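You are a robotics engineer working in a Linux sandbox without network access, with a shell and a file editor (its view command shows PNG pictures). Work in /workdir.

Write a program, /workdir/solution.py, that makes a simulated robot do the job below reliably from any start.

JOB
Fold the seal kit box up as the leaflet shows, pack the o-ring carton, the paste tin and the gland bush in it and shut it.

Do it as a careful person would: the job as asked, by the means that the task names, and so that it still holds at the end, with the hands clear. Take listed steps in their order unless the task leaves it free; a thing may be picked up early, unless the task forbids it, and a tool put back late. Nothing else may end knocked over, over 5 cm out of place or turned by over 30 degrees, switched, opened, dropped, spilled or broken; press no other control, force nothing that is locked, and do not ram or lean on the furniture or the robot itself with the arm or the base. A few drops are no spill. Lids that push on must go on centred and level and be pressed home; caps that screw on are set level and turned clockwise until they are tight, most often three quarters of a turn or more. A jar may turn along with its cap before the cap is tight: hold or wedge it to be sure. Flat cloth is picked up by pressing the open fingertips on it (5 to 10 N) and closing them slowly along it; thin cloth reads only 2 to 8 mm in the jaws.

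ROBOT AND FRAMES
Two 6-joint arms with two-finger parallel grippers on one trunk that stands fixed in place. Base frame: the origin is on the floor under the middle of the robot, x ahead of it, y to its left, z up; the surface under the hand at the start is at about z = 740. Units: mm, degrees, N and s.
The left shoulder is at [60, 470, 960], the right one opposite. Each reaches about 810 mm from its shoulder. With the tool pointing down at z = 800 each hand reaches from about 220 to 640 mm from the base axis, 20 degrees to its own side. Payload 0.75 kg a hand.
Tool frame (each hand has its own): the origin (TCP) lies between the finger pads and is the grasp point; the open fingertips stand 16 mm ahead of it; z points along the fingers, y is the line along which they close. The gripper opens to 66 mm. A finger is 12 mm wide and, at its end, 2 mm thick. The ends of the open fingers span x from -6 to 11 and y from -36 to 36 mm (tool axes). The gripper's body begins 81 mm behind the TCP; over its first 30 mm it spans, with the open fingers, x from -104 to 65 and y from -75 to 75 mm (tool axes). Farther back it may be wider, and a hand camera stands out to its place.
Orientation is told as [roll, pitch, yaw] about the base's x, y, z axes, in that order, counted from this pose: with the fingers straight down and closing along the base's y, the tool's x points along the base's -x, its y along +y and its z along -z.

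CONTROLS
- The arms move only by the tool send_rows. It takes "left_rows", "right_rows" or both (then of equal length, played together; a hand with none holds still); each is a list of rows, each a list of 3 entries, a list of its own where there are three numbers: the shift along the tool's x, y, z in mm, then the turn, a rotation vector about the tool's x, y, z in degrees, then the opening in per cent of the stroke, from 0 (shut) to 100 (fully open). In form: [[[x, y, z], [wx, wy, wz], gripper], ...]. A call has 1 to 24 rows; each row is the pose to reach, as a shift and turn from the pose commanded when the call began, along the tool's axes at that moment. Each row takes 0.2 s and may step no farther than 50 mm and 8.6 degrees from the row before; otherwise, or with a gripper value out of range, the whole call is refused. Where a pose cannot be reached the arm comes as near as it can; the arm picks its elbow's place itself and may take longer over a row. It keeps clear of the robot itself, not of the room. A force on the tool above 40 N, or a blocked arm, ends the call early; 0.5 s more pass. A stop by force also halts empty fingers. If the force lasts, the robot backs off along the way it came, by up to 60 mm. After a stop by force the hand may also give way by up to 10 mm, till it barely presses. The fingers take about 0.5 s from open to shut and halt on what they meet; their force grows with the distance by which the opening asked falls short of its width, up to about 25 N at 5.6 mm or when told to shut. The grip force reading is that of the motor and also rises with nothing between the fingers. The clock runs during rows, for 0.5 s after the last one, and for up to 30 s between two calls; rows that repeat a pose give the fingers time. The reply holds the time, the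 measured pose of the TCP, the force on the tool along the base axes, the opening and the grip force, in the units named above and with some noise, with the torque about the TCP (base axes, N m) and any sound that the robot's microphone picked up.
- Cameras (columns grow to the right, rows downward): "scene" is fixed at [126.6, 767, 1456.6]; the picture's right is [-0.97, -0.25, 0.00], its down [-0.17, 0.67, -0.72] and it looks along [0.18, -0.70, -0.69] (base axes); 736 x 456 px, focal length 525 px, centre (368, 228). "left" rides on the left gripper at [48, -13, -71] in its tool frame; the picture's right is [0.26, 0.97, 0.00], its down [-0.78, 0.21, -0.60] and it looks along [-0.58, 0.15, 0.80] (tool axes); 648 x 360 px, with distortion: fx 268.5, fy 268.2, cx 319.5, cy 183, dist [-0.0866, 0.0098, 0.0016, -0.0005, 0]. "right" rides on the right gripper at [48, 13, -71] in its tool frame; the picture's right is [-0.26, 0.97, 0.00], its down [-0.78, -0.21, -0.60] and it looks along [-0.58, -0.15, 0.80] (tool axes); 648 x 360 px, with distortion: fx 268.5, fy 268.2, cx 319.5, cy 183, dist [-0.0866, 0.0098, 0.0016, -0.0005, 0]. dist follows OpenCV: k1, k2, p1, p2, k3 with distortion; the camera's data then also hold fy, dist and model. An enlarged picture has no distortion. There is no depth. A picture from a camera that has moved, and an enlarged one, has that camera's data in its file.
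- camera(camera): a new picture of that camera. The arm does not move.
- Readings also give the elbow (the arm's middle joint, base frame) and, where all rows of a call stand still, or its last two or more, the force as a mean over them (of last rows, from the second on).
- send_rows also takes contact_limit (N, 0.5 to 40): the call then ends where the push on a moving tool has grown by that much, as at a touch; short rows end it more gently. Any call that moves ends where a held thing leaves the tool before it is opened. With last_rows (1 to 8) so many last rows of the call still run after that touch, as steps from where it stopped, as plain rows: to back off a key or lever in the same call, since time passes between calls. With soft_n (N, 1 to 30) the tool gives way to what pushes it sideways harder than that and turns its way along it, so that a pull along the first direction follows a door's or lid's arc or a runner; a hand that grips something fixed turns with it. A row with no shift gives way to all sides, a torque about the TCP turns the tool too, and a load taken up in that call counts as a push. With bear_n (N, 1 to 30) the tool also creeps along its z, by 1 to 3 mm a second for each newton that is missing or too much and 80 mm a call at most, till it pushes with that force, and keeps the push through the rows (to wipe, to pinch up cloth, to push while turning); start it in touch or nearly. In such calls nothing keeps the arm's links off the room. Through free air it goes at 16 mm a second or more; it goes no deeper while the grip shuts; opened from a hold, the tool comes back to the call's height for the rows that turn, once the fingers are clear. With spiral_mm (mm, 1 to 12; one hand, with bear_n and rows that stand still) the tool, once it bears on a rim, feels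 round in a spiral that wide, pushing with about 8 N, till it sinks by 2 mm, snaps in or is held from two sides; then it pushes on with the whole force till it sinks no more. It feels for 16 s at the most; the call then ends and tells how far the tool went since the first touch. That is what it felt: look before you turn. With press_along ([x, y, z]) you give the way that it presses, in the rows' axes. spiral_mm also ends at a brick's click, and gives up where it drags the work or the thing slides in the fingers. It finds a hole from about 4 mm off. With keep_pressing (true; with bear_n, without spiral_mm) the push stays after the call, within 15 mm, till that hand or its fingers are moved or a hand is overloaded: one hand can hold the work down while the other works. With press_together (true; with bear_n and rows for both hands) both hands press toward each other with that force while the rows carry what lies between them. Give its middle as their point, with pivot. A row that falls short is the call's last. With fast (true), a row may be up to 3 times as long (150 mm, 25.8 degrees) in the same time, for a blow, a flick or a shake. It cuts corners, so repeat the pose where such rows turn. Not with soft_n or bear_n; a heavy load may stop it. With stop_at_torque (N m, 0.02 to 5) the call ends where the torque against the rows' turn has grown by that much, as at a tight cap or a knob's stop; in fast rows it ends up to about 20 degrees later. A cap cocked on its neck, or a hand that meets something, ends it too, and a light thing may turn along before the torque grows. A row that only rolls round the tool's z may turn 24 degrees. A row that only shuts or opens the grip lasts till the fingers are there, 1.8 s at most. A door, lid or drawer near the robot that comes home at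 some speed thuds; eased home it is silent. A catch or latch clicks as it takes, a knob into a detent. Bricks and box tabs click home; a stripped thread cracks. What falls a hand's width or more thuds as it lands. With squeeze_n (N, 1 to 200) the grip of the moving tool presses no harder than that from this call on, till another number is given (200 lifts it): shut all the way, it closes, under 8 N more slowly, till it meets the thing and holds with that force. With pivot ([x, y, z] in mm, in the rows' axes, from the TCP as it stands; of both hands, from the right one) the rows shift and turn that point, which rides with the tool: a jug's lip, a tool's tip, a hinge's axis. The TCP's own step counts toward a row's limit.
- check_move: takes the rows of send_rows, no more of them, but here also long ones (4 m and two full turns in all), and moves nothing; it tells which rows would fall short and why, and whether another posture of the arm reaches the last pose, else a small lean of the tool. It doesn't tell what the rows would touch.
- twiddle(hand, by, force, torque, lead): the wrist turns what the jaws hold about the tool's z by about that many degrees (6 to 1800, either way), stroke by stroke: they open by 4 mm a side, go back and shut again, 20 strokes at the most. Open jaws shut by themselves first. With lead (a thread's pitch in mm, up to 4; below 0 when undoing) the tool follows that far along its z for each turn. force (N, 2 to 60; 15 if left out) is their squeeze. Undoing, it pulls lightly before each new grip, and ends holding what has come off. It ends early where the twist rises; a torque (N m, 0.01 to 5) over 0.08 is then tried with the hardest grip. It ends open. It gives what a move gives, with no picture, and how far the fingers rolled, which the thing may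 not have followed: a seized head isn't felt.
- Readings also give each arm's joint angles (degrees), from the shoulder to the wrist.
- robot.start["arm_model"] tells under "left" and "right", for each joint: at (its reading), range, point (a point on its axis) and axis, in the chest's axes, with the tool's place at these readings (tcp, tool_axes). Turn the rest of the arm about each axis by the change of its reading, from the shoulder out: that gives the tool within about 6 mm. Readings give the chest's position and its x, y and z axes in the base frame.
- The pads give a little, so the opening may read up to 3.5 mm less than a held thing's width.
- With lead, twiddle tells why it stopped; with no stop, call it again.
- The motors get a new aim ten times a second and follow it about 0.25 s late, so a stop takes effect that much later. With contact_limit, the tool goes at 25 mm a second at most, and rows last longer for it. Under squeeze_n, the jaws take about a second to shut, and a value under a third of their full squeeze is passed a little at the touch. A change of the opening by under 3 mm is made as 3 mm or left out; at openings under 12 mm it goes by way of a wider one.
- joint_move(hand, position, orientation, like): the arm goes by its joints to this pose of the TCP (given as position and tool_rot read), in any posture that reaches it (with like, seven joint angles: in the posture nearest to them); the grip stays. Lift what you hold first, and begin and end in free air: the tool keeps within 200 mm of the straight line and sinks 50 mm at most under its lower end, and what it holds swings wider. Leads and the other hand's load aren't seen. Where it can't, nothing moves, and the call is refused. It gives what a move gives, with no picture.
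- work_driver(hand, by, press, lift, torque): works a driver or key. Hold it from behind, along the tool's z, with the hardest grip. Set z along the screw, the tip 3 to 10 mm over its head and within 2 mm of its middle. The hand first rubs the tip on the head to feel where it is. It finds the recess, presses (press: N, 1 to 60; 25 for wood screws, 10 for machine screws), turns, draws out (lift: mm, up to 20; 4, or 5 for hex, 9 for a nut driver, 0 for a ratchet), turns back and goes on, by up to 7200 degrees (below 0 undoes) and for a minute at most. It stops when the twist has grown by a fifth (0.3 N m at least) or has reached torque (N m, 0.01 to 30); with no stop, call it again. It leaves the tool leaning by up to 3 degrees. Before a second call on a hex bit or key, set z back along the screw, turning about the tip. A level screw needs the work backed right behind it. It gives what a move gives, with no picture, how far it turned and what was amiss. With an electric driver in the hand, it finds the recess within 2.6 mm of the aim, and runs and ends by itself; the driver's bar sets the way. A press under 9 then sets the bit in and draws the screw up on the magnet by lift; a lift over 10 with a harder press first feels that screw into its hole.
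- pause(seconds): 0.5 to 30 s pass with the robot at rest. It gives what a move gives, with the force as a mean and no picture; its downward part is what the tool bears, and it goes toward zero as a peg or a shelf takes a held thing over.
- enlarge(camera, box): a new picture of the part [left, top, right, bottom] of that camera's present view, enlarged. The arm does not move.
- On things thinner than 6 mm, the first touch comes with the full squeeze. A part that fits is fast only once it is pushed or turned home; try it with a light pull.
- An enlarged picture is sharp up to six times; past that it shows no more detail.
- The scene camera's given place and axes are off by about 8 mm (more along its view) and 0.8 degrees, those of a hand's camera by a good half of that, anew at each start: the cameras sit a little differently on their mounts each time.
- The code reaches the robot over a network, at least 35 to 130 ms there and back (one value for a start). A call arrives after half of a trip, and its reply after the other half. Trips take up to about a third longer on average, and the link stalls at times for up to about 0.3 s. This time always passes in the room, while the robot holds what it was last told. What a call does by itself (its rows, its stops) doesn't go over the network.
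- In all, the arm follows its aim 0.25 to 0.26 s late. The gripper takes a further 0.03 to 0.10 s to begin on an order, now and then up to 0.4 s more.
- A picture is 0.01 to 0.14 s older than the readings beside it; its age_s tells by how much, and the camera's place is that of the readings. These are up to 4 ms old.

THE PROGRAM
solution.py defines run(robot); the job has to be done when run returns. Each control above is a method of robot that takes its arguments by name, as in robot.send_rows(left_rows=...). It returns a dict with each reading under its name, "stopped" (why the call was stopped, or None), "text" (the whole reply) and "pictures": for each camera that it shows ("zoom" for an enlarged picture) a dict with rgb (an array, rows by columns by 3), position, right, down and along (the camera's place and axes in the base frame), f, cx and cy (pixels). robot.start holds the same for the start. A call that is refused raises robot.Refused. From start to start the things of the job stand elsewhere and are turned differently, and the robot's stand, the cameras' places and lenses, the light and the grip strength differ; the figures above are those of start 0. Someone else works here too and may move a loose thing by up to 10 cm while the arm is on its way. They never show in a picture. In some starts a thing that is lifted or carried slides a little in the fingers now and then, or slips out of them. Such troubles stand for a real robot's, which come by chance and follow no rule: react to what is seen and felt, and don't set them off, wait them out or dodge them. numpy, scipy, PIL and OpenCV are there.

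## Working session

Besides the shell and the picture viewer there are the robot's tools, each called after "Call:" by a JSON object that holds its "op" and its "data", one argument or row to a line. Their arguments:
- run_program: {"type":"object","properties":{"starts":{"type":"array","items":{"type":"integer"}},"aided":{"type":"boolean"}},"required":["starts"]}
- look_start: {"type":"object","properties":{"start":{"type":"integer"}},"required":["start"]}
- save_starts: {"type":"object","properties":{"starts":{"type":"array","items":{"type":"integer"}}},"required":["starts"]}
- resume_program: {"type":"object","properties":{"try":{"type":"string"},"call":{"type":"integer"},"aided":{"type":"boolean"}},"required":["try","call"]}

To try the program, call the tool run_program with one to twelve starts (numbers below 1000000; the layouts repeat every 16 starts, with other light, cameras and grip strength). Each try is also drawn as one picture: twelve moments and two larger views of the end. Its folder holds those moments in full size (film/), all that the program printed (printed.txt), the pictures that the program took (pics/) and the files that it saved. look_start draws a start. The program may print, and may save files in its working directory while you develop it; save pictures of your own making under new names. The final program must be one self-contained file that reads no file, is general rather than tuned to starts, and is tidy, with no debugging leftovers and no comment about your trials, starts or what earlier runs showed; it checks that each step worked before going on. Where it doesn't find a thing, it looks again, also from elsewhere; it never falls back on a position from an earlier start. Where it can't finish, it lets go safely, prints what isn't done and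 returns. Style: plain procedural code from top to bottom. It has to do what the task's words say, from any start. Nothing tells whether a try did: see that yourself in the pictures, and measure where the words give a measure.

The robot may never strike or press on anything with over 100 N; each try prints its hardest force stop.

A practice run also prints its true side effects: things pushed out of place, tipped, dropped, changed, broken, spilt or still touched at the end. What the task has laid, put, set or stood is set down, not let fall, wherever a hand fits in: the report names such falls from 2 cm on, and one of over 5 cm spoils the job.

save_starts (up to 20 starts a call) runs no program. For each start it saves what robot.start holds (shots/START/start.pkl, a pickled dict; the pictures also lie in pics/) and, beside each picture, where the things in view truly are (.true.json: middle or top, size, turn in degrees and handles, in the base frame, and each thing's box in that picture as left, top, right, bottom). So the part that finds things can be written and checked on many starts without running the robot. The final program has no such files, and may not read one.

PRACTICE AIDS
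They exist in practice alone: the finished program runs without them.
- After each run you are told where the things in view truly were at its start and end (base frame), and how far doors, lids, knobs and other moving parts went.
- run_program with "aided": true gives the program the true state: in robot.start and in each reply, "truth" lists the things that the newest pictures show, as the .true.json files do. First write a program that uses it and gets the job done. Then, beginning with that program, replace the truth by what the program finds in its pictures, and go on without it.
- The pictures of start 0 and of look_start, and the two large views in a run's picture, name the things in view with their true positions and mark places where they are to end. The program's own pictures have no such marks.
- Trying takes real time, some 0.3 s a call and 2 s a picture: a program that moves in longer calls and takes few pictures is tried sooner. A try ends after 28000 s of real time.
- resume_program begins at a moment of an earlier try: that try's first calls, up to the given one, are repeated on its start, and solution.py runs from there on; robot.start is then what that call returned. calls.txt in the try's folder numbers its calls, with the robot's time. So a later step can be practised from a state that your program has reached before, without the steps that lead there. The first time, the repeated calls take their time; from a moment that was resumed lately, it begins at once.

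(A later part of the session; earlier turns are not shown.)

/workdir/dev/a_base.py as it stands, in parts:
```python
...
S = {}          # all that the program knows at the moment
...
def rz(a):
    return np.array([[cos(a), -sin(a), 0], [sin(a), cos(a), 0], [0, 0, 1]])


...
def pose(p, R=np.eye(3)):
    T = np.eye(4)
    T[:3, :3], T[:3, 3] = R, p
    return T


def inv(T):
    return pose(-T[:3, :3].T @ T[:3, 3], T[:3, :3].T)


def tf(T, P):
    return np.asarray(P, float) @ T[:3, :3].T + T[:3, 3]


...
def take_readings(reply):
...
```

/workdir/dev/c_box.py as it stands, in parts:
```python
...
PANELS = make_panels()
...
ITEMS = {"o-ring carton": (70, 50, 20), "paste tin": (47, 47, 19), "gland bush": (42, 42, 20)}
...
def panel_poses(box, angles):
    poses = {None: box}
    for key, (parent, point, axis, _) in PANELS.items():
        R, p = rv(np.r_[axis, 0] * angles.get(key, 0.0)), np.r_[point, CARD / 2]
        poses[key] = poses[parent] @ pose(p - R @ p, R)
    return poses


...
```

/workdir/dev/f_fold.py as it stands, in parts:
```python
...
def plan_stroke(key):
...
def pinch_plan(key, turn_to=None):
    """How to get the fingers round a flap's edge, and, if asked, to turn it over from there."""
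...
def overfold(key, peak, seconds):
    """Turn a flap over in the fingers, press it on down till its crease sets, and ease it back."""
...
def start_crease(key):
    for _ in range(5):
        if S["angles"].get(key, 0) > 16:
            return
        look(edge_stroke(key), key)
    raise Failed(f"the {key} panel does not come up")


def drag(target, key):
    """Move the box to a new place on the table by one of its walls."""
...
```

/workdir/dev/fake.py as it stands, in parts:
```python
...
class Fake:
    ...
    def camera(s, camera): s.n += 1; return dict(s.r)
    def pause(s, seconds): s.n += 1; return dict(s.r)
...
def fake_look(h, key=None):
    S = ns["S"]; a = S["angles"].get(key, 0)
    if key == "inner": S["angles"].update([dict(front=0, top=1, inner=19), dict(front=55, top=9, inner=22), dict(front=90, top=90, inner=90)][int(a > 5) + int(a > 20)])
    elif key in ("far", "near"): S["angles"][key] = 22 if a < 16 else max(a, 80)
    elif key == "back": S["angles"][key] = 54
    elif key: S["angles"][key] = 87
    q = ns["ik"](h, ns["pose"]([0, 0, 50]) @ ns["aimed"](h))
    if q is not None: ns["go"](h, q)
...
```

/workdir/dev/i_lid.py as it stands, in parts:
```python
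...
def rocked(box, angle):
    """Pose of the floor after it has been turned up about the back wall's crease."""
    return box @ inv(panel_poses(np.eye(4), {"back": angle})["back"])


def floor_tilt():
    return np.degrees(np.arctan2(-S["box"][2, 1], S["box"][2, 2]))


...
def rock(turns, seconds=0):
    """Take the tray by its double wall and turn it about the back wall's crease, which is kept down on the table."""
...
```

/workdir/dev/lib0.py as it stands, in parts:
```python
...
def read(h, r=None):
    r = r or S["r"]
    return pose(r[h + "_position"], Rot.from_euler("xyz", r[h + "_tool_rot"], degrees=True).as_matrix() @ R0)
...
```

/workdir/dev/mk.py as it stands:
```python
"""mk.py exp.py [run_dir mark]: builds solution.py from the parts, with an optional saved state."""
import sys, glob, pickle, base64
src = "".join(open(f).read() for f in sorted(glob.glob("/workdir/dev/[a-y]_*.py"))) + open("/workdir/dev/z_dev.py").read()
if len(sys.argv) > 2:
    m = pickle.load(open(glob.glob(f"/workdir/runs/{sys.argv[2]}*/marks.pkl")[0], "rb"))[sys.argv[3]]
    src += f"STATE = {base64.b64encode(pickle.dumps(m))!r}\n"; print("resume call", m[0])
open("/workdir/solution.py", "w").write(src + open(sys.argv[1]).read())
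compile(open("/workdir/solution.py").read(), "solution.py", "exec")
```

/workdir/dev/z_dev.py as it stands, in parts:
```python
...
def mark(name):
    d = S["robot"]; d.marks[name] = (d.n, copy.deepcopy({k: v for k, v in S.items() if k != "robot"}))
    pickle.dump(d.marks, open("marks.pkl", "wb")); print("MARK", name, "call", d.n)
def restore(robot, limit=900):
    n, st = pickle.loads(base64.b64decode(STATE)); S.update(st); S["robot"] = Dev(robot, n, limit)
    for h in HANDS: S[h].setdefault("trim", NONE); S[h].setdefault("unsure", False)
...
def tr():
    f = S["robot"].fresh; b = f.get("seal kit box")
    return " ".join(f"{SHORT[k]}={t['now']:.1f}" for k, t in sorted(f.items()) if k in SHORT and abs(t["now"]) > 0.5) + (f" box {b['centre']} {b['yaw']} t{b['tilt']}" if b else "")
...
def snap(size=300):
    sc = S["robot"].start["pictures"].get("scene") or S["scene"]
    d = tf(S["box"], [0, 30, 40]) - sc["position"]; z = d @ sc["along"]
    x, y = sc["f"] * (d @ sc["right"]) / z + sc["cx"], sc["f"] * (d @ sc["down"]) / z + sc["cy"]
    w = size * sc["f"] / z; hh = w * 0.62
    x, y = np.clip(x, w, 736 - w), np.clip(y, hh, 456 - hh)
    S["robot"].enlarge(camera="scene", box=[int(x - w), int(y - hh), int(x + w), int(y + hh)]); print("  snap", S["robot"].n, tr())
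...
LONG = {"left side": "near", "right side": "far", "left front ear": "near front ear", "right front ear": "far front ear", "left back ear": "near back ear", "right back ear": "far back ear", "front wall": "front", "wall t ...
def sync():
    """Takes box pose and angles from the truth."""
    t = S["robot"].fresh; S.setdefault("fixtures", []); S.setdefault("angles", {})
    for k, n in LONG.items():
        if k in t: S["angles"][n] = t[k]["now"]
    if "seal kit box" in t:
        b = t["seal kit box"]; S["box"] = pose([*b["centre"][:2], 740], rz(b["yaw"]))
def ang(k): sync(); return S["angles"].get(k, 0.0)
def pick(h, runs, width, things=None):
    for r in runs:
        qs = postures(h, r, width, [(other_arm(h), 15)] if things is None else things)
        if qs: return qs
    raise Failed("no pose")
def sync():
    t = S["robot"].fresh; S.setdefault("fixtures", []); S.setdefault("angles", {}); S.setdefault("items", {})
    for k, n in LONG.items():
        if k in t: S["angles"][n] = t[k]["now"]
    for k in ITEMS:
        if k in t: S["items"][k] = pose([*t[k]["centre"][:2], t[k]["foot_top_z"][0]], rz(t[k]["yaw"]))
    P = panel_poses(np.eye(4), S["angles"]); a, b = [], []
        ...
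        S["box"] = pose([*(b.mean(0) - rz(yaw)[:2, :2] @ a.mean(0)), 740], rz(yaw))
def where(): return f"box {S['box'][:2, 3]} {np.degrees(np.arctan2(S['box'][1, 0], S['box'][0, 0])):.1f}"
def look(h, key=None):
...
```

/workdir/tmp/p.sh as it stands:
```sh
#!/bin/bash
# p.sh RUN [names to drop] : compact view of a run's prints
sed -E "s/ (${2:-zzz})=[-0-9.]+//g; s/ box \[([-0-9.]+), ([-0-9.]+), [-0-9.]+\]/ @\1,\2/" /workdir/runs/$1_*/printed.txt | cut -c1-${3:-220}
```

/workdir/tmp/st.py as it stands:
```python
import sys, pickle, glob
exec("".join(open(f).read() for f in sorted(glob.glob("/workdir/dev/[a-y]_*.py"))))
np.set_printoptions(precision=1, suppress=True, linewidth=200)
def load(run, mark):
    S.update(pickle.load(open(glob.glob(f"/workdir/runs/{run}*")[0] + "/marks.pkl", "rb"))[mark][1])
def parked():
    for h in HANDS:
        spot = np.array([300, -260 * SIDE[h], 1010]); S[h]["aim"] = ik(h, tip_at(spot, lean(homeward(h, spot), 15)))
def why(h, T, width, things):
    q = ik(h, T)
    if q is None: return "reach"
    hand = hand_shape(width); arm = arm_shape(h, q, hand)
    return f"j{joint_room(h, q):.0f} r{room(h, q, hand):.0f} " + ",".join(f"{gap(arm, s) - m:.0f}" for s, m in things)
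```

```bash
cd /workdir; python3 - <<'E'
s=open('dev/z_dev.py').read()
a=s.rindex('def sync():'); b=s.index('def where()')
s=s[:a]+'''def sync():
    t = S["robot"].fresh; S.setdefault("fixtures", []); S.setdefault("angles", {}); S.setdefault("items", {})
    for k, n in LONG.items():
        if k in t: S["angles"][n] = t[k]["now"]
    for k in ITEMS:
        if k in t: S["items"][k] = pose([*t[k]["centre"][:2], t[k]["foot_top_z"][0]], rz(t[k]["yaw"]))
    P = panel_poses(np.eye(4), S["angles"]); a, b = [], []
    for k, n in LONG.items():
        if k in t and "ear" not in n and "wing" not in n: a.append(tf(P[n], [*PANELS[n][1], 1.5])); b.append(t[k]["pivot"])
    if "seal kit box" in t: a.append([0, 0, 1.5]); b.append(t["seal kit box"]["centre"])
    if len(a) >= 2:
        a, b = np.array(a), np.array(b)
        tilt = t["seal kit box"]["tilt"] if "seal kit box" in t else floor_tilt()
        R = np.eye(4) if tilt < 4 else inv(P["lid"])
        if tilt >= 4: R = pose([0, 0, 0]) @ R
        a = tf(R, a)[:, :2]; b = b[:, :2]; A, B = a - a.mean(0), b - b.mean(0)
        yaw = np.degrees(np.arctan2((A[:, 0] * B[:, 1] - A[:, 1] * B[:, 0]).sum(), (A * B).sum()))
        S["box"] = pose([*(b.mean(0) - rz(yaw)[:2, :2] @ a.mean(0)), 740], rz(yaw)) @ R
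'''+s[b:]
s=s.replace('''def where(): return f"box {S['box'][:2, 3]} {np.degrees(np.arctan2(S['box'][1, 0], S['box'][0, 0])):.1f}"''','''def where(): return f"box {S['box'][:3, 3]} {np.degrees(np.arctan2(S['box'][1, 0], S['box'][0, 0])):.1f} tilt {floor_tilt():.1f}"''')
open('dev/z_dev.py','w').write(s)
E
cat > dev/x32.py <<'E'
def run(robot):
    restore(robot, 900)
    look(rock((96, 56), 20), "back"); S["robot"].camera(camera="scene"); sync(); print(where(), tr()); mark("rocked"); snap(250)
    take_readings(S["robot"].pause(seconds=20)); snap(250)
E
python3 dev/mk.py dev/x32.py 053 pressed && timeout 200 python3 dev/fake.py 12 | tail -8 | cut -c1-150
```

```text
resume call 280
held 2.0  box [312.0, 55.0, 741.0] -3.0 t0
  snap 288  box [312.0, 55.0, 741.0] -3.0 t0
eased 2.0  box [312.0, 55.0, 741.0] -3.0 t0
box [332.4  94.8 808.3] 19.4 tilt 56.0  box [312.0, 55.0, 741.0] -3.0 t0
MARK rocked call 292
  snap 293  box [312.0, 55.0, 741.0] -3.0 t0
  snap 295  box [312.0, 55.0, 741.0] -3.0 t0
calls 15
```

Call:
{"op": "resume_program", "data": {
  "try": "053_start12",
  "call": 280,
  "aided": true
}}

```text
start 12: the program ran to its end; ended at 751 s after 17 calls; force stops 0; side effects: none; picture: runs/054_start12/film.png
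truly, at the start (base frame, mm): seal kit box middle [312.0, 55.0, 741.0], turned -3.0 degrees; o-ring carton middle [492.0, -113.0, 750.0], turned -86.0 degrees; seal kit box inside top [312.0, 57.0, 743.0], turned -3.0 degrees; paste tin middle [343.0, -240.0, 749.0], turned -52.0 degrees; gland bush middle [261.0, -166.0, 750.0], turned -93.0 degrees; jack ram middle [432.0, -407.0, 820.0], turned -90.0 degrees; seal kit box inner wall middle [302.0, -109.0, 741.0], turned to -0.0 degrees (shut 90.0, open 0.0); seal kit box wall top middle [304.0, -81.0, 741.0], turned to -0.0 degrees (shut 90.0, open 0.0); wiper ring middle [344.0, -409.0, 769.0], turned -90.0 degrees; seal kit box right front ear middle [417.0, -58.0, 741.0], turned to -0.0 degrees (shut 90.0, open 0.0); seal kit box front wall middle [306.0, -52.0, 741.0], turned to -0.0 degrees (shut 90.0, open 0.0); seal kit box left side middle [200.0, 62.0, 741.0], turned to -0.0 degrees (shut 90.0, open 0.0); seal kit box back wall middle [318.0, 162.0, 741.0], turned to -0.0 degrees (shut 90.0, open 0.0); oil tank middle [512.0, -417.0, 808.0], turned -90.0 degrees; seal kit box left front ear middle [194.0, -46.0, 741.0], turned to -0.0 degrees (shut 90.0, open 0.0); seal kit box left back ear middle [206.0, 168.0, 741.0], turned to 0.0 degrees (shut 90.0, open 0.0)
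truly, at the end (base frame, mm): seal kit box middle [332.0, 89.0, 795.0], turned 18.0 degrees; o-ring carton middle [492.0, -113.0, 750.0], turned -86.0 degrees; seal kit box inside top [332.0, 91.0, 795.0], turned 18.0 degrees; paste tin middle [343.0, -240.0, 749.0], turned -52.0 degrees; gland bush middle [261.0, -166.0, 750.0], turned -93.0 degrees; seal kit box wall top middle [341.0, 64.0, 884.0], turned to 88.7 degrees (shut 90.0, open 0.0); seal kit box front wall middle [347.0, 46.0, 867.0], turned to 89.4 degrees (shut 90.0, open 0.0); seal kit box right side middle [409.0, 132.0, 814.0], turned to 89.9 degrees (shut 90.0, open 0.0); seal kit box left side middle [245.0, 77.0, 814.0], turned to 90.0 degrees (shut 90.0, open 0.0); seal kit box right back ear middle [363.0, 180.0, 762.0], turned to 87.5 degrees (shut 90.0, open 0.0); jack ram middle [432.0, -407.0, 820.0], turned -90.0 degrees; seal kit box left back ear middle [253.0, 143.0, 762.0], turned to 87.5 degrees (shut 90.0, open 0.0); wiper ring middle [344.0, -409.0, 769.0], turned -90.0 degrees; seal kit box back wall middle [305.0, 172.0, 742.0], turned to 40.7 degrees (shut 90.0, open 0.0); seal kit box lid middle [272.0, 269.0, 742.0], turned to -0.2 degrees (shut 90.0, open 0.0); oil tank middle [512.0, -417.0, 808.0], turned -90.0 degrees
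truly, parts that move: seal kit box inner wall turns from 90 (shut) to 0 (open) degrees: -0 at the start, -0 to 109.8 on the way, 90.5 at the end; seal kit box wall top turns from 90 (shut) to 0 (open) degrees: -0 at the start, -0 to 97.3 on the way, 88.7 at the end; seal kit box right front ear turns from 90 (shut) to 0 (open) degrees: -0 at the start, -0 to 92 on the way, 89.6 at the end; seal kit box front wall turns from 90 (shut) to 0 (open) degrees: -0 at the start, -0 to 90.6 on the way, 89.4 at the end; seal kit box left side turns from 90 (shut) to 0 (open) degrees: -0 at the start, -0 to 90 on the way, 90 at the end; seal kit box back wall turns from 90 (shut) to 0 (open) degrees: -0 at the start, -0.1 to 91.3 on the way, 40.7 at the end; seal kit box left front ear turns from 90 (shut) to 0 (open) degrees: -0 at the start, -0 to 92 on the way, 89.6 at the end; seal kit box left back ear turns from 90 (shut) to 0 (open) degrees: 0 at the start, 0 to 109.8 on the way, 87.5 at the end
rock: width 8.5 front=90.0 inner=89.5 nearB=88.0 nearF=89.6 near=90.0 farB=88.1 farF=89.6 far=90.0 top=91.0 box [343.0, 65.0, 741.0] 19.0 t0
turned 8.8 back=90.7 front=90.5 inner=89.4 nearB=93.9 nearF=90.0 near=90.0 lid=0.9 farB=93.9 farF=90.0 far=89.9 top=91.2 box [311.0, 156.0, 824.0] 19.0 t92
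held 8.8 back=91.3 front=90.5 inner=89.4 nearB=109.8 nearF=90.0 near=90.0 lid=1.0 farB=109.8 farF=90.0 far=89.9 top=91.1 box [310.0, 157.0, 824.0] 19.0 t92
  snap 289 back=91.3 front=90.5 inner=89.4 nearB=109.8 nearF=90.0 near=90.0 lid=1.0 farB=109.8 farF=90.0 far=89.9 top=91.1 box [310.0, 157.0, 824.0] 19.0 t92
eased 8.5 back=54.1 front=90.1 inner=90.8 nearB=87.5 nearF=89.7 near=90.0 farB=87.5 farF=89.7 far=89.9 top=89.8 box [328.0, 102.0, 808.0] 19.0 t54
look 293 box [332.7  87.7 793.8] 18.4 tilt 40.8 {'near': 90.0, 'near front ear': 89.6, 'far front ear': 89.6, 'near back ear': 87.5, 'front': 89.4, 'top': 88.7, 'inner': 90.5, 'back': 40.7, 'far': 89.9, 'far back ear': 87.5}
box [332.7  87.9 793.2] 18.3 tilt 40.5 back=40.7 front=89.4 inner=90.5 nearB=87.5 near=90.0 farB=87.5 far=89.9 top=88.7 box [332.0, 89.0, 795.0] 18.0 t41
MARK rocked call 294
  snap 295 back=40.7 front=89.4 inner=90.5 nearB=87.5 near=90.0 farB=87.5 far=89.9 top=88.7 box [332.0, 89.0, 795.0] 18.0 t41
  snap 297 back=40.7 front=89.4 inner=90.5 nearB=87.5 near=90.0 farB=87.5 far=89.9 top=88.7 box [332.0, 89.0, 795.0] 18.0 t41
```

```bash
cd /workdir; tmp/p.sh 054 'nearB|farB|nearF|farF|near|far|top|inner' | cut -c1-200| tail -40; ls runs/054*/pics
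```

```text
rock: width 8.5 front=90.0 @343.0,65.0 19.0 t0
turned 8.8 back=90.7 front=90.5 lid=0.9 @311.0,156.0 19.0 t92
held 8.8 back=91.3 front=90.5 lid=1.0 @310.0,157.0 19.0 t92
  snap 289 back=91.3 front=90.5 lid=1.0 @310.0,157.0 19.0 t92
eased 8.5 back=54.1 front=90.1 @328.0,102.0 19.0 t54
look 293 box [332.7  87.7 793.8] 18.4 tilt 40.8 {'near': 90.0, 'near front ear': 89.6, 'far front ear': 89.6, 'near back ear': 87.5, 'front': 89.4, 'top': 88.7, 'inner': 90.5, 'back': 40.7, 'far': 89.
box [332.7  87.9 793.2] 18.3 tilt 40.5 back=40.7 front=89.4 @332.0,89.0 18.0 t41
MARK rocked call 294
  snap 295 back=40.7 front=89.4 @332.0,89.0 18.0 t41
  snap 297 back=40.7 front=89.4 @332.0,89.0 18.0 t41
333_right.json
333_right.png
343_zoom.json
343_zoom.png
348_left.json
348_left.png
349_scene.json
349_scene.png
350_zoom.json
350_zoom.png
352_zoom.json
352_zoom.png
```

```bash
cd /workdir; cat > tmp/w4.py <<'E'
exec(open("/workdir/tmp/st.py").read())
import time
load("054", "rocked"); parked(); S["items"] = {}
key = sys.argv[1]
if key != "far wing": S["angles"]["far wing"] = 89
if key == "flap": S["angles"]["near wing"] = 89
t0=time.time()
for yaw in (-30, -15, 0, 15, 30):
    print(key, "yaw", yaw, " x:", list(range(280, 461, 30)))
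    for y in (120, 60, 0, -60, -120):
        line = ""
        for x in range(280, 461, 30):
            S["box"] = rocked(pose([x, y, 740], rz(yaw)), 41); S["angles"][key] = 0
            r = plan_stroke(key); S["angles"][key] = 20
            r2 = r and pinch_plan(key, 133)
            line += (f"{r[0][0]}{r[2][1]:+03d}" if r else "  . ") + (f"{r2[0][0]}{r2[2][1]:+03d} " if r2 else " .   ")
        print(f"{y:4d}", line)
print(time.time()-t0)
E
(timeout 550 python3 tmp/w4.py "far wing" > tmp/o1.txt &  timeout 550 python3 tmp/w4.py "near wing" > tmp/o2.txt; wait; timeout 200 python3 tmp/w4.py flap > tmp/o3.txt); cat tmp/o1.txt tmp/o2.txt tmp/o3.txt
```

```text
far wing yaw -30  x: [280, 310, 340, 370, 400, 430, 460]
 120 l+14l+14 l-14l+14 l-14l+14 l+00l+14 l+14 .     .  .     .  .   
  60 l+14l+14 l+14l+14 l+14 .   l+14 .     .  .     .  .     .  .   
   0 l+14l+14 l+14 .     .  .     .  .     .  .     .  .     .  .   
 -60 l+00 .     .  .     .  .     .  .     .  .     .  .     .  .   
-120   .  .     .  .     .  .     .  .     .  .     .  .     .  .   
far wing yaw -15  x: [280, 310, 340, 370, 400, 430, 460]
 120 l+14l+14 l+14l+14 l+14l+14 l+14l+14 l+14l+14 l+14 .     .  .   
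  60 l+00l+00 l+14l+14 l+14l+14 l+14l+14 l+00l+00 l+14 .     .  .   
   0 l+00l+00 l+00l+00 l+00l+00 l+00l+00 l+00 .     .  .     .  .   
 -60 l+00l+00 l+00l+00 l+00l+00 l+00l-26   .  .     .  .     .  .   
-120 l+00l+00 l+00l-26   .  .     .  .     .  .     .  .     .  .   
far wing yaw 0  x: [280, 310, 340, 370, 400, 430, 460]
 120 l+00l+00 l+00l+00 l+00l+00 l+00l+00 l+00l+00 l+00l+00 l+00l+00 
  60 l+00l+00 l+00l+00 l+00l+00 l+00l+00 l+00l+00 l+00l+00 l+00l+00 
   0 l+00l+00 l+00l+00 l+00l+00 l+00l+00 l+00l+00 l+00l+00 l+00l+00 
 -60 l+00l+00 l+00l+00 l+00l+00 l+00l+00 l+00l+00 l+00l+00 l+00 .   
-120 l+00l+00 l+00l+00 l+00l+00 l+00l+00 l+00l-14   .  .     .  .   
far wing yaw 15  x: [280, 310, 340, 370, 400, 430, 460]
 120 l+00 .   l+00l+00 l+00l+00 l+00l+00 l+00l+00 l+00l+00 l+00l+00 
  60 l+00 .   l+00l+00 l+00l+00 l+00l+00 l+00l+00 l+00l+00 l+00l+00 
   0 l+00 .   l+00l+00 l+00l+00 l+00l+00 l+00l+00 l+00l+00 l+00l+00 
 -60 l+00 .   l+00l+00 l+00l+00 l+00l+00 l+00l+00 l+00l+00 l+00l+00 
-120 l+00 .   l+00l+00 l+00l+00 l+00l+00 l+00l+00 l+00l+00 l+00l+00 
far wing yaw 30  x: [280, 310, 340, 370, 400, 430, 460]
 120   .  .   l+26 .   l+00l+26 l+00l+00 l+00l+00 l+00l+00 l+00l+00 
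  60   .  .   l+26 .   l+00l+26 l+00l+00 l+00l+00 l+00l+00 l+00l+00 
   0   .  .   l+26 .   l+00l+26 l+00l+00 l+00l+00 l+00l+00 l+00l+00 
 -60   .  .   l+26 .   l+00l+26 l+00l+00 l+00l+00 l+00l+00 l+00l+00 
-120   .  .   l+26 .   l+00l+26 l+00l+00 l+00l+00 l+00l+00 l+00l+00 
5.849232912063599
near wing yaw -30  x: [280, 310, 340, 370, 400, 430, 460]
 120 l+00l+00 l+00l+00 l+00l+00 l+00l+00 l+00l+00 l+00l-26 l-14 .   
  60 l+00l+00 l+00l+00 l+00l+00 l+00l+00 l+00l-26 l-14 .     .  .   
   0 l+00l+00 l+00l+00 l+00l+00 l+00 .     .  .     .  .     .  .   
 -60 l+00l+00 l+00l+00 l+00 .     .  .     .  .     .  .     .  .   
-120 l+00l+14 l+14r-26   .  .     .  .     .  .     .  .     .  .   
near wing yaw -15  x: [280, 310, 340, 370, 400, 430, 460]
 120   .  .   l+00l+26 l+00l+14 l+00l+00 l+00l+00 l+00l+00 l+00l+00 
  60   .  .   l+00l+26 l+00l+00 l+00l+00 l+00l+00 l+00l+00 l+00l+14 
   0   .  .   l+00l+26 l+00l+00 l+00l+00 l+00l+00 l+00l+00 l+00 .   
 -60   .  .   l+00l+26 l+00l+00 l+00l+00 l+00l+00 l+00l+26 l+26 .   
-120   .  .   l+00l+26 l+00l+00 l+00l+14 l+14l+26 l+26 .     .  .   
near wing yaw 0  x: [280, 310, 340, 370, 400, 430, 460]
 120   .  .     .  .     .  .   l+00 .   l+00l+00 l+00l+00 l+00l+00 
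  60   .  .     .  .     .  .   l+00 .   l+00l+00 l+00l+00 l+00l+00 
   0   .  .     .  .     .  .   l+00 .   l+00l+00 l+00l+00 l+00l+00 
 -60   .  .     .  .     .  .   l+00 .   l+00l+00 l+00l+00 l+00l+00 
-120   .  .     .  .     .  .   l+00 .   l+00l+00 l+00l+00 l+00l+14 
near wing yaw 15  x: [280, 310, 340, 370, 400, 430, 460]
 120   .  .     .  .     .  .     .  .     .  .   l+00l+00 l+00l+00 
  60   .  .     .  .     .  .     .  .     .  .   l+00l+00 l+00l+00 
   0   .  .     .  .     .  .     .  .     .  .   l+00l+00 l+00l+00 
 -60   .  .     .  .     .  .     .  .     .  .   l+00l+00 l+00l+00 
-120   .  .     .  .     .  .     .  .     .  .   l+00l+00 l+00l+00 
near wing yaw 30  x: [280, 310, 340, 370, 400, 430, 460]
 120   .  .     .  .     .  .     .  .     .  .     .  .   l+00l-14 
  60   .  .     .  .     .  .     .  .     .  .     .  .   l+00l-14 
   0   .  .     .  .     .  .     .  .     .  .     .  .   l+00l-14 
 -60   .  .     .  .     .  .     .  .     .  .     .  .   l+00l-14 
-120   .  .     .  .     .  .     .  .     .  .     .  .   l+00l-14 
7.918946027755737
flap yaw -30  x: [280, 310, 340, 370, 400, 430, 460]
 120 l+00l+00 l+00l+00 l+00l+00 l+00l+00 l+00l+00 l+00l+00 l+00l+00 
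  60 l+00l+00 l+00l+00 l+00l+00 l+00l+00 l+00l+00 l+00l+00 l+00l+00 
   0 l+00l+00 l+00l+00 l+00l+00 l+00l+00 l+00l+00 l+00l+00 l+00l+00 
 -60 l+00l+00 l+00l+00 l+00l+00 l+00l+00 l+00l+00 l+00l+00 l+00l-14 
-120 l+00l+00 l+00l+00 l+00l+00 l+00l+00 l+00l-14   .  .     .  .   
flap yaw -15  x: [280, 310, 340, 370, 400, 430, 460]
 120 l+00l+00 l+00l+00 l+00l+00 l+00l+00 l+00l+00 l+00l+00 l+00l+00 
  60 l+00l+00 l+00l+00 l+00l+00 l+00l+00 l+00l+00 l+00l+00 l+00l+00 
   0 l+00l+00 l+00l+00 l+00l+00 l+00l+00 l+00l+00 l+00l+00 l+00l+00 
 -60 l+00l+00 l+00l+00 l+00l+00 l+00l+00 l+00l+00 l+00l+00 l+00l+00 
-120 l+00l+00 l+00l+00 l+00l+00 l+00l+00 l+00l+00 l+00l-14 l-14l-14 
flap yaw 0  x: [280, 310, 340, 370, 400, 430, 460]
 120 l+00l+00 l+00l+00 l+00l+00 l+00l+00 l+00l+00 l+00l+00 l+00l+00 
  60 l+00l+00 l+00l+00 l+00l+00 l+00l+00 l+00l+00 l+00l+00 l+00l+00 
   0 l+00l+00 l+00l+00 l+00l+00 l+00l+00 l+00l+00 l+00l+00 l+00l+00 
 -60 l+00l+00 l+00l+00 l+00l+00 l+00l+00 l+00l+00 l+00l+00 l+00l+00 
-120 l+00l+00 l+00l+00 l+00l+00 l+00l+00 l+00l+00 l+00l+00 l+00l-14 
flap yaw 15  x: [280, 310, 340, 370, 400, 430, 460]
 120   .  .   l+00l+00 l+00l+00 l+00l+00 l+00l+00 l+00l+00 l+00l+00 
  60 l+14 .   l+00l+00 l+00l+00 l+00l+00 l+00l+00 l+00l+00 l+00l+00 
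   0 l+14l+00 l+00l+00 l+00l+00 l+00l+00 l+00l+00 l+00l+00 l+00l+00 
 -60 l+14l+00 l+00l+00 l+00l+00 l+00l+00 l+00l+00 l+00l+00 l+00l+00 
-120 l+14l+00 l+00l+00 l+00l+00 l+00l+00 l+00l+00 l+00l+00 l+00l-14 
flap yaw 30  x: [280, 310, 340, 370, 400, 430, 460]
 120   .  .     .  .     .  .   l+00 .   l+00l+00 l+00l+00 l+00l+00 
  60   .  .     .  .     .  .   l+00l+14 l+00l+00 l+00l+00 l+00l+00 
   0   .  .     .  .     .  .   l+00l+14 l+00l+00 l+00l+00 l+00l+00 
 -60   .  .     .  .     .  .   l+00l+00 l+00l+00 l+00l+00 l+00l+00 
-120   .  .     .  .     .  .   l+00l+00 l+00l+00 l+00l+00 l+00 .   
4.857353925704956
```

```bash
cd /workdir; cat > dev/x33.py <<'E'
def run(robot):
    restore(robot, 1200)
    start_crease("far wing"); mark("fw0")
    look(overfold("far wing", 150, 18), "far wing"); mark("fw"); snap(250)
    drag(rocked(pose([408, 60, 740], rz(-2)), floor_tilt()), "far wing"); mark("moved")
    start_crease("near wing"); mark("nw0")
    look(overfold("near wing", 150, 18), "near wing"); mark("nw"); snap(250)
    start_crease("flap"); mark("fl0")
    look(overfold("flap", 163, 18), "flap"); mark("fl"); snap(250)
E
sed -i 's/elif key in ("far", "near"):/elif key in ("far", "near", "far wing", "near wing", "flap"):/' dev/fake.py
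python3 dev/mk.py dev/x33.py 054 rocked && timeout 200 python3 dev/fake.py 12 | grep -v pressed | tail -20 | cut -c1-150
```

```text
resume call 294
far wing left (1, 0) stroke: width 30.5  box [312.0, 55.0, 741.0] -3.0 t0
MARK fw0 call 300
far wing pinch: width 2.0 depth 12  box [312.0, 55.0, 741.0] -3.0 t0
MARK fw call 329
  snap 330  box [312.0, 55.0, 741.0] -3.0 t0
far wing pinch: width 2.0 depth 14  box [312.0, 55.0, 741.0] -3.0 t0
MARK moved call 337
near wing left (1, 0) stroke: width 30.5  box [312.0, 55.0, 741.0] -3.0 t0
MARK nw0 call 344
near wing pinch: width 2.0 depth 12  box [312.0, 55.0, 741.0] -3.0 t0
MARK nw call 373
  snap 374  box [312.0, 55.0, 741.0] -3.0 t0
flap left (1, 0) stroke: width 30.299999999999994  box [312.0, 55.0, 741.0] -3.0 t0
MARK fl0 call 380
flap pinch: width 2.0 depth 12  box [312.0, 55.0, 741.0] -3.0 t0
MARK fl call 409
  snap 410  box [312.0, 55.0, 741.0] -3.0 t0
calls 116
```

Call:
{"op": "resume_program", "data": {
  "try": "054_start12",
  "call": 294,
  "aided": true
}}

```text
start 12: the program ran to its end; ended at 1052 s after 153 calls; force stops 0; side effects: none; picture: runs/055_start12/film.png
truly, at the start (base frame, mm): seal kit box middle [312.0, 55.0, 741.0], turned -3.0 degrees; o-ring carton middle [492.0, -113.0, 750.0], turned -86.0 degrees; seal kit box inside top [312.0, 57.0, 743.0], turned -3.0 degrees; paste tin middle [343.0, -240.0, 749.0], turned -52.0 degrees; gland bush middle [261.0, -166.0, 750.0], turned -93.0 degrees; jack ram middle [432.0, -407.0, 820.0], turned -90.0 degrees; seal kit box inner wall middle [302.0, -109.0, 741.0], turned to -0.0 degrees (shut 90.0, open 0.0); seal kit box wall top middle [304.0, -81.0, 741.0], turned to -0.0 degrees (shut 90.0, open 0.0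); wiper ring middle [344.0, -409.0, 769.0], turned -90.0 degrees; seal kit box right front ear middle [417.0, -58.0, 741.0], turned to -0.0 degrees (shut 90.0, open 0.0); seal kit box front wall middle [306.0, -52.0, 741.0], turned to -0.0 degrees (shut 90.0, open 0.0); seal kit box left side middle [200.0, 62.0, 741.0], turned to -0.0 degrees (shut 90.0, open 0.0); seal kit box back wall middle [318.0, 162.0, 741.0], turned to -0.0 degrees (shut 90.0, open 0.0); oil tank middle [512.0, -417.0, 808.0], turned -90.0 degrees; seal kit box left front ear middle [194.0, -46.0, 741.0], turned to -0.0 degrees (shut 90.0, open 0.0); seal kit box left back ear middle [206.0, 168.0, 741.0], turned to 0.0 degrees (shut 90.0, open 0.0)
truly, at the end (base frame, mm): seal kit box middle [404.0, 75.0, 789.0], turned -4.0 degrees; o-ring carton middle [492.0, -113.0, 750.0], turned -86.0 degrees; paste tin middle [343.0, -240.0, 749.0], turned -52.0 degrees; gland bush middle [261.0, -166.0, 750.0], turned -93.0 degrees; seal kit box lid flap middle [421.0, 344.0, 763.0], turned to 93.9 degrees (shut 90.0, open 0.0); seal kit box left lid wing middle [333.0, 277.0, 761.0], turned to 86.6 degrees (shut 90.0, open 0.0); seal kit box right lid wing middle [499.0, 267.0, 761.0], turned to 86.9 degrees (shut 90.0, open 0.0); seal kit box lid middle [416.0, 269.0, 742.0], turned to -0.5 degrees (shut 90.0, open 0.0); seal kit box left back ear middle [351.0, 158.0, 763.0], turned to 86.8 degrees (shut 90.0, open 0.0); seal kit box back wall middle [410.0, 167.0, 742.0], turned to 36.1 degrees (shut 90.0, open 0.0); seal kit box right back ear middle [467.0, 151.0, 763.0], turned to 86.8 degrees (shut 90.0, open 0.0); jack ram middle [432.0, -407.0, 820.0], turned -90.0 degrees; seal kit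 box left side middle [319.0, 96.0, 810.0], turned to 89.9 degrees (shut 90.0, open 0.0); seal kit box right side middle [491.0, 85.0, 810.0], turned to 89.9 degrees (shut 90.0, open 0.0); wiper ring middle [344.0, -409.0, 769.0], turned -90.0 degrees; seal kit box wall top middle [402.0, 41.0, 876.0], turned to 88.7 degrees (shut 90.0, open 0.0)
truly, parts that move: seal kit box inner wall turns from 90 (shut) to 0 (open) degrees: -0 at the start, -0 to 90.8 on the way, 90.5 at the end; seal kit box wall top turns from 90 (shut) to 0 (open) degrees: -0 at the start, -0 to 91.2 on the way, 88.7 at the end; seal kit box right front ear turns from 90 (shut) to 0 (open) degrees: -0 at the start, -0 to 89.6 on the way, 89.6 at the end; seal kit box front wall turns from 90 (shut) to 0 (open) degrees: -0 at the start, -0 to 90.5 on the way, 89.4 at the end; seal kit box left side turns from 90 (shut) to 0 (open) degrees: -0 at the start, -0 to 90 on the way, 89.9 at the end; seal kit box back wall turns from 90 (shut) to 0 (open) degrees: -0 at the start, -0.1 to 91.3 on the way, 36.1 at the end; seal kit box left front ear turns from 90 (shut) to 0 (open) degrees: -0 at the start, -0 to 90 on the way, 89.6 at the end; seal kit box left back ear turns from 90 (shut) to 0 (open) degrees: 0 at the start, 0 to 109.8 on the way, 86.8 at the end
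B=86.8 nearW=86.7 near=89.9 flap=79.2 farB=86.8 farW=86.9 far=89.9 box [405.0, 73.0, 789.0] -3.0 t35
pressed 16.0 7.5 155.1 [ 5.3 -3.7  5.1] back=35.6 nearB=86.8 nearW=86.7 near=89.9 flap=170.2 farB=86.8 farW=86.9 far=89.9 top=88.7 box [405.0, 74.0, 789.0] -2.0 t36
pressed 19.0 7.5 154.9 [ 0.8 -0.8 14.8] back=35.6 nearB=86.8 nearW=86.7 near=89.9 flap=170.6 farB=86.8 farW=86.9 far=89.9 top=88.7 box [405.0, 74.0, 789.0] -2.0 t36
pressed 22.0 7.5 154.9 [ 2.7 -1.4 19. ] back=35.6 nearB=86.8 nearW=86.7 near=89.9 flap=170.8 farB=86.8 farW=86.9 far=89.9 top=88.7 box [405.0, 74.0, 789.0] -2.0 t36
pressed 25.0 7.5 154.9 [ 4.3 -2.5 23.9] back=35.6 nearB=86.8 nearW=86.7 near=89.9 flap=170.8 farB=86.8 farW=86.9 far=89.9 top=88.7 box [405.0, 74.0, 789.0] -2.0 t36
pressed 28.0 7.5 154.9 [ 3.5 -3.  25.9] back=35.6 nearB=86.8 nearW=86.7 near=89.9 flap=170.9 farB=86.8 farW=86.9 far=89.9 top=88.7 box [405.0, 74.0, 789.0] -2.0 t36
pressed 26.0 7.5 155.1 [-1.4 -0.2 19.2] back=35.6 nearB=86.8 nearW=86.7 near=89.9 flap=170.8 farB=86.8 farW=86.9 far=89.9 top=88.7 box [405.0, 74.0, 789.0] -2.0 t36
pressed 28.0 7.5 155.0 [ 3.2 -2.7 27.3] back=35.6 nearB=86.8 nearW=86.7 near=89.9 flap=170.9 farB=86.8 farW=86.9 far=89.9 top=88.7 box [405.0, 74.0, 789.0] -2.0 t36
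pressed 28.0 7.4 154.6 [ 2.6 -3.  27.5] back=35.6 nearB=86.8 nearW=86.7 near=89.9 flap=170.9 farB=86.8 farW=86.9 far=89.9 top=88.7 box [405.0, 74.0, 789.0] -2.0 t36
pressed 28.0 7.4 154.6 [ 1.5 -2.4 28.1] back=35.6 nearB=86.8 nearW=86.7 near=89.9 flap=170.9 farB=86.8 farW=86.9 far=89.9 top=88.7 box [405.0, 74.0, 789.0] -2.0 t36
pressed 28.0 7.4 154.6 [ 2.7 -2.3 28. ] back=35.6 nearB=86.8 nearW=86.7 near=89.9 flap=170.9 farB=86.8 farW=86.9 far=89.9 top=88.7 box [405.0, 74.0, 789.0] -2.0 t36
pressed 28.0 7.4 154.6 [ 2.9 -2.1 27.7] back=35.6 nearB=86.8 nearW=86.7 near=89.9 flap=170.9 farB=86.8 farW=86.9 far=89.9 top=88.7 box [405.0, 74.0, 789.0] -2.0 t36
pressed 28.0 7.4 154.6 [ 3.2 -3.  27.8] back=35.6 nearB=86.8 nearW=86.7 near=89.9 flap=171.0 farB=86.8 farW=86.9 far=89.9 top=88.7 box [405.0, 74.0, 789.0] -2.0 t36
look 446 box [403.8  74.1 787.3] -3.6 tilt 35.6 {'near': 89.9, 'near front ear': 89.6, 'far front ear': 89.6, 'near back ear': 86.8, 'front': 89.4, 'top': 88.7, 'inner': 90.5, 'back': 36.1, 'far': 89.9, 'far back ear': 86.8, 'far wing': 86.9, 'near wing': 86.6, 'flap': 93.9}
MARK fl call 446
  snap 447 back=36.1 nearB=86.8 nearW=86.6 near=89.9 flap=93.9 farB=86.8 farW=86.9 far=89.9 box [404.0, 75.0, 789.0] -4.0 t36
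```

```bash
cd /workdir; tmp/p.sh 055 'nearB|farB|nearF|farF|near|far|top|inner|front' | sed -E "s/'(near|far)( front ear| back ear)?': [0-9.]+,? ?//g; s/'(front|top|inner)': [0-9.]+,? ?//g" | cut -c1-170| tail -70; ls runs/055*/pics | grep zoom.png
```

```text
far wing left (1, 0) stroke: width 31.5 back=40.4 farW=0.9 @334.0,89.0 19.0 t40
look 301 box [337.   82.8 786.1] 18.7 tilt 35.8 {'back': 38.0, 
far wing left (1, 0) stroke: width 29.6 back=37.7 farW=5.6 @338.0,85.0 19.0 t38
look 308 box [340.   82.1 784.7] 19.2 tilt 34.8 {'back': 37.2, 
far wing left (1, 0) stroke: width 29.5 back=36.8 farW=9.4 @340.0,84.0 20.0 t37
look 315 box [339.8  83.  789.1] 20.4 tilt 36.7 {'back': 36.7, 
far wing left (1, 0) stroke: width 39.3 back=36.7 farW=58.0 @340.0,84.0 21.0 t37
look 322 box [337.4  80.3 783.1] 20.3 tilt 33.7 {'back': 36.4, 
MARK fw0 call 322
far wing pinch: width 2.0 depth 14 back=36.1 flap=0.6 farW=77.6 @336.0,80.0 21.0 t36
pressed 16.0 6.4 146.8 [ 3.7  0.5 11.3] back=36.2 flap=0.6 farW=145.6 @332.0,82.0 21.0 t36
pressed 19.0 9.8 157.6 [ 3.9 -0.6 13.7] back=36.2 flap=0.6 farW=155.9 @332.0,82.0 21.0 t36
pressed 10.0 7.7 151.3 [-1.9  1.   4.6] back=36.2 flap=0.6 farW=149.2 @332.0,81.0 21.0 t36
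pressed 8.4 6.8 148.5 [-2.7  3.3  6.5] back=36.2 flap=0.6 farW=146.5 @332.0,81.0 21.0 t36
pressed 10.3 6.4 147.1 [-1.8  3.2 10.8] back=36.2 flap=0.6 farW=145.8 @332.0,81.0 21.0 t36
pressed 13.3 8.1 152.8 [-1.1  0.8 14.1] back=36.2 flap=0.6 farW=150.8 @332.0,81.0 21.0 t36
pressed 10.0 7.9 152.1 [-2.8  0.4  7.8] back=36.2 flap=0.6 farW=150.2 @332.0,81.0 21.0 t36
pressed 7.5 6.2 146.4 [0.4 2.7 4.2] back=36.2 flap=0.6 farW=145.0 @332.0,81.0 21.0 t36
pressed 10.5 6.4 147.0 [ 1.4 -0.2  9.2] back=36.2 flap=0.6 farW=145.6 @332.0,81.0 21.0 t36
pressed 13.5 7.4 150.3 [-0.5  1.  14. ] back=36.2 flap=0.6 farW=148.7 @332.0,81.0 21.0 t36
pressed 13.2 7.5 150.5 [ 0.8  0.2 11.9] back=36.2 flap=0.6 farW=149.2 @332.0,81.0 21.0 t36
pressed 12.6 7.7 151.5 [ 1.4  0.1 13.1] back=36.2 flap=0.6 farW=149.6 @332.0,81.0 21.0 t36
look 352 box [333.5  79.2 784.8] 20.2 tilt 34.3 {'back': 35.9, 
MARK fw call 352
  snap 353 back=35.9 lid=-1.6 flap=0.6 farW=88.1 @333.0,80.0 20.0 t35
far wing pinch: width 1.8 depth 14 back=35.9 lid=-1.5 flap=0.6 farW=87.9 @332.0,79.0 21.0 t35
look 361 box [403.3  72.5 783.3] -2.2 tilt 33.5 {'back': 35.7, 
MARK moved call 361
near wing left (1, 0) stroke: width 29.8 back=35.6 flap=0.6 farW=86.9 @403.0,75.0 -2.0 t36
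look 371 box [402.7  74.  787.6] -2.0 tilt 35.5 {'back': 35.6, 
near wing left (1, 0) stroke: width 39.9 back=35.5 nearW=48.0 flap=0.6 farW=86.9 @402.0,76.0 -2.0 t36
look 379 box [402.5  66.  780.7] -2.2 tilt 31.7 {'back': 34.4, 
MARK nw0 call 379
near wing pinch: width 2.0 depth 10 back=35.0 nearW=78.4 flap=0.7 farW=86.9 @403.0,67.0 -2.0 t35
pressed 16.0 6.5 154.5 [ 3.5 -1.2  9.8] back=35.1 nearW=151.3 flap=0.7 farW=86.9 @402.0,69.0 -2.0 t35
pressed 7.0 5.5 150.4 [-6.   2.7  4.7] back=35.2 nearW=145.7 flap=0.7 farW=86.9 @402.0,69.0 -3.0 t35
pressed 6.5 5.3 149.2 [-7.1  3.4  5. ] back=35.2 nearW=145.2 flap=0.7 farW=86.9 @403.0,69.0 -3.0 t35
pressed 7.4 5.2 148.5 [-2.4  0.6  6.9] back=35.2 nearW=145.3 flap=0.7 farW=86.9 @403.0,68.0 -3.0 t35
pressed 9.1 5.5 149.8 [-0.1 -0.7  9.6] back=35.2 nearW=146.8 flap=0.7 farW=86.9 @403.0,68.0 -3.0 t35
pressed 9.3 5.7 150.7 [-0.4  0.3 10. ] back=35.2 nearW=147.5 flap=0.7 farW=86.9 @403.0,68.0 -3.0 t35
pressed 8.4 5.7 150.8 [-2.3  0.9  8. ] back=35.2 nearW=147.2 flap=0.7 farW=86.9 @403.0,68.0 -3.0 t35
look 405 box [401.5  67.3 783.7] -2.2 tilt 33.4 {'back': 35.0, 
MARK nw call 405
  snap 406 back=35.0 nearW=86.7 lid=-1.6 flap=0.7 farW=86.9 @402.0,68.0 -2.0 t34
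flap left (1, 0) stroke: width 40.0 back=35.0 nearW=86.7 flap=47.9 farW=86.9 @401.0,71.0 -2.0 t35
look 414 box [400.3  69.  783.7] -2.8 tilt 33.4 {'back': 35.1, 
MARK fl0 call 414
flap pinch: width 2.0 depth 10 back=35.4 nearW=86.7 flap=79.2 farW=86.9 @405.0,73.0 -3.0 t35
pressed 16.0 7.5 155.1 [ 5.3 -3.7  5.1] back=35.6 nearW=86.7 flap=170.2 farW=86.9 @405.0,74.0 -2.0 t36
pressed 19.0 7.5 154.9 [ 0.8 -0.8 14.8] back=35.6 nearW=86.7 flap=170.6 farW=86.9 @405.0,74.0 -2.0 t36
pressed 22.0 7.5 154.9 [ 2.7 -1.4 19. ] back=35.6 nearW=86.7 flap=170.8 farW=86.9 @405.0,74.0 -2.0 t36
pressed 25.0 7.5 154.9 [ 4.3 -2.5 23.9] back=35.6 nearW=86.7 flap=170.8 farW=86.9 @405.0,74.0 -2.0 t36
pressed 28.0 7.5 154.9 [ 3.5 -3.  25.9] back=35.6 nearW=86.7 flap=170.9 farW=86.9 @405.0,74.0 -2.0 t36
pressed 26.0 7.5 155.1 [-1.4 -0.2 19.2] back=35.6 nearW=86.7 flap=170.8 farW=86.9 @405.0,74.0 -2.0 t36
pressed 28.0 7.5 155.0 [ 3.2 -2.7 27.3] back=35.6 nearW=86.7 flap=170.9 farW=86.9 @405.0,74.0 -2.0 t36
pressed 28.0 7.4 154.6 [ 2.6 -3.  27.5] back=35.6 nearW=86.7 flap=170.9 farW=86.9 @405.0,74.0 -2.0 t36
pressed 28.0 7.4 154.6 [ 1.5 -2.4 28.1] back=35.6 nearW=86.7 flap=170.9 farW=86.9 @405.0,74.0 -2.0 t36
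pressed 28.0 7.4 154.6 [ 2.7 -2.3 28. ] back=35.6 nearW=86.7 flap=170.9 farW=86.9 @405.0,74.0 -2.0 t36
pressed 28.0 7.4 154.6 [ 2.9 -2.1 27.7] back=35.6 nearW=86.7 flap=170.9 farW=86.9 @405.0,74.0 -2.0 t36
pressed 28.0 7.4 154.6 [ 3.2 -3.  27.8] back=35.6 nearW=86.7 flap=171.0 farW=86.9 @405.0,74.0 -2.0 t36
look 446 box [403.8  74.1 787.3] -3.6 tilt 35.6 {'back': 36.1, 
MARK fl call 446
  snap 447 back=36.1 nearW=86.6 flap=93.9 farW=86.9 @404.0,75.0 -4.0 t36
412_zoom.png
467_zoom.png
510_zoom.png
```

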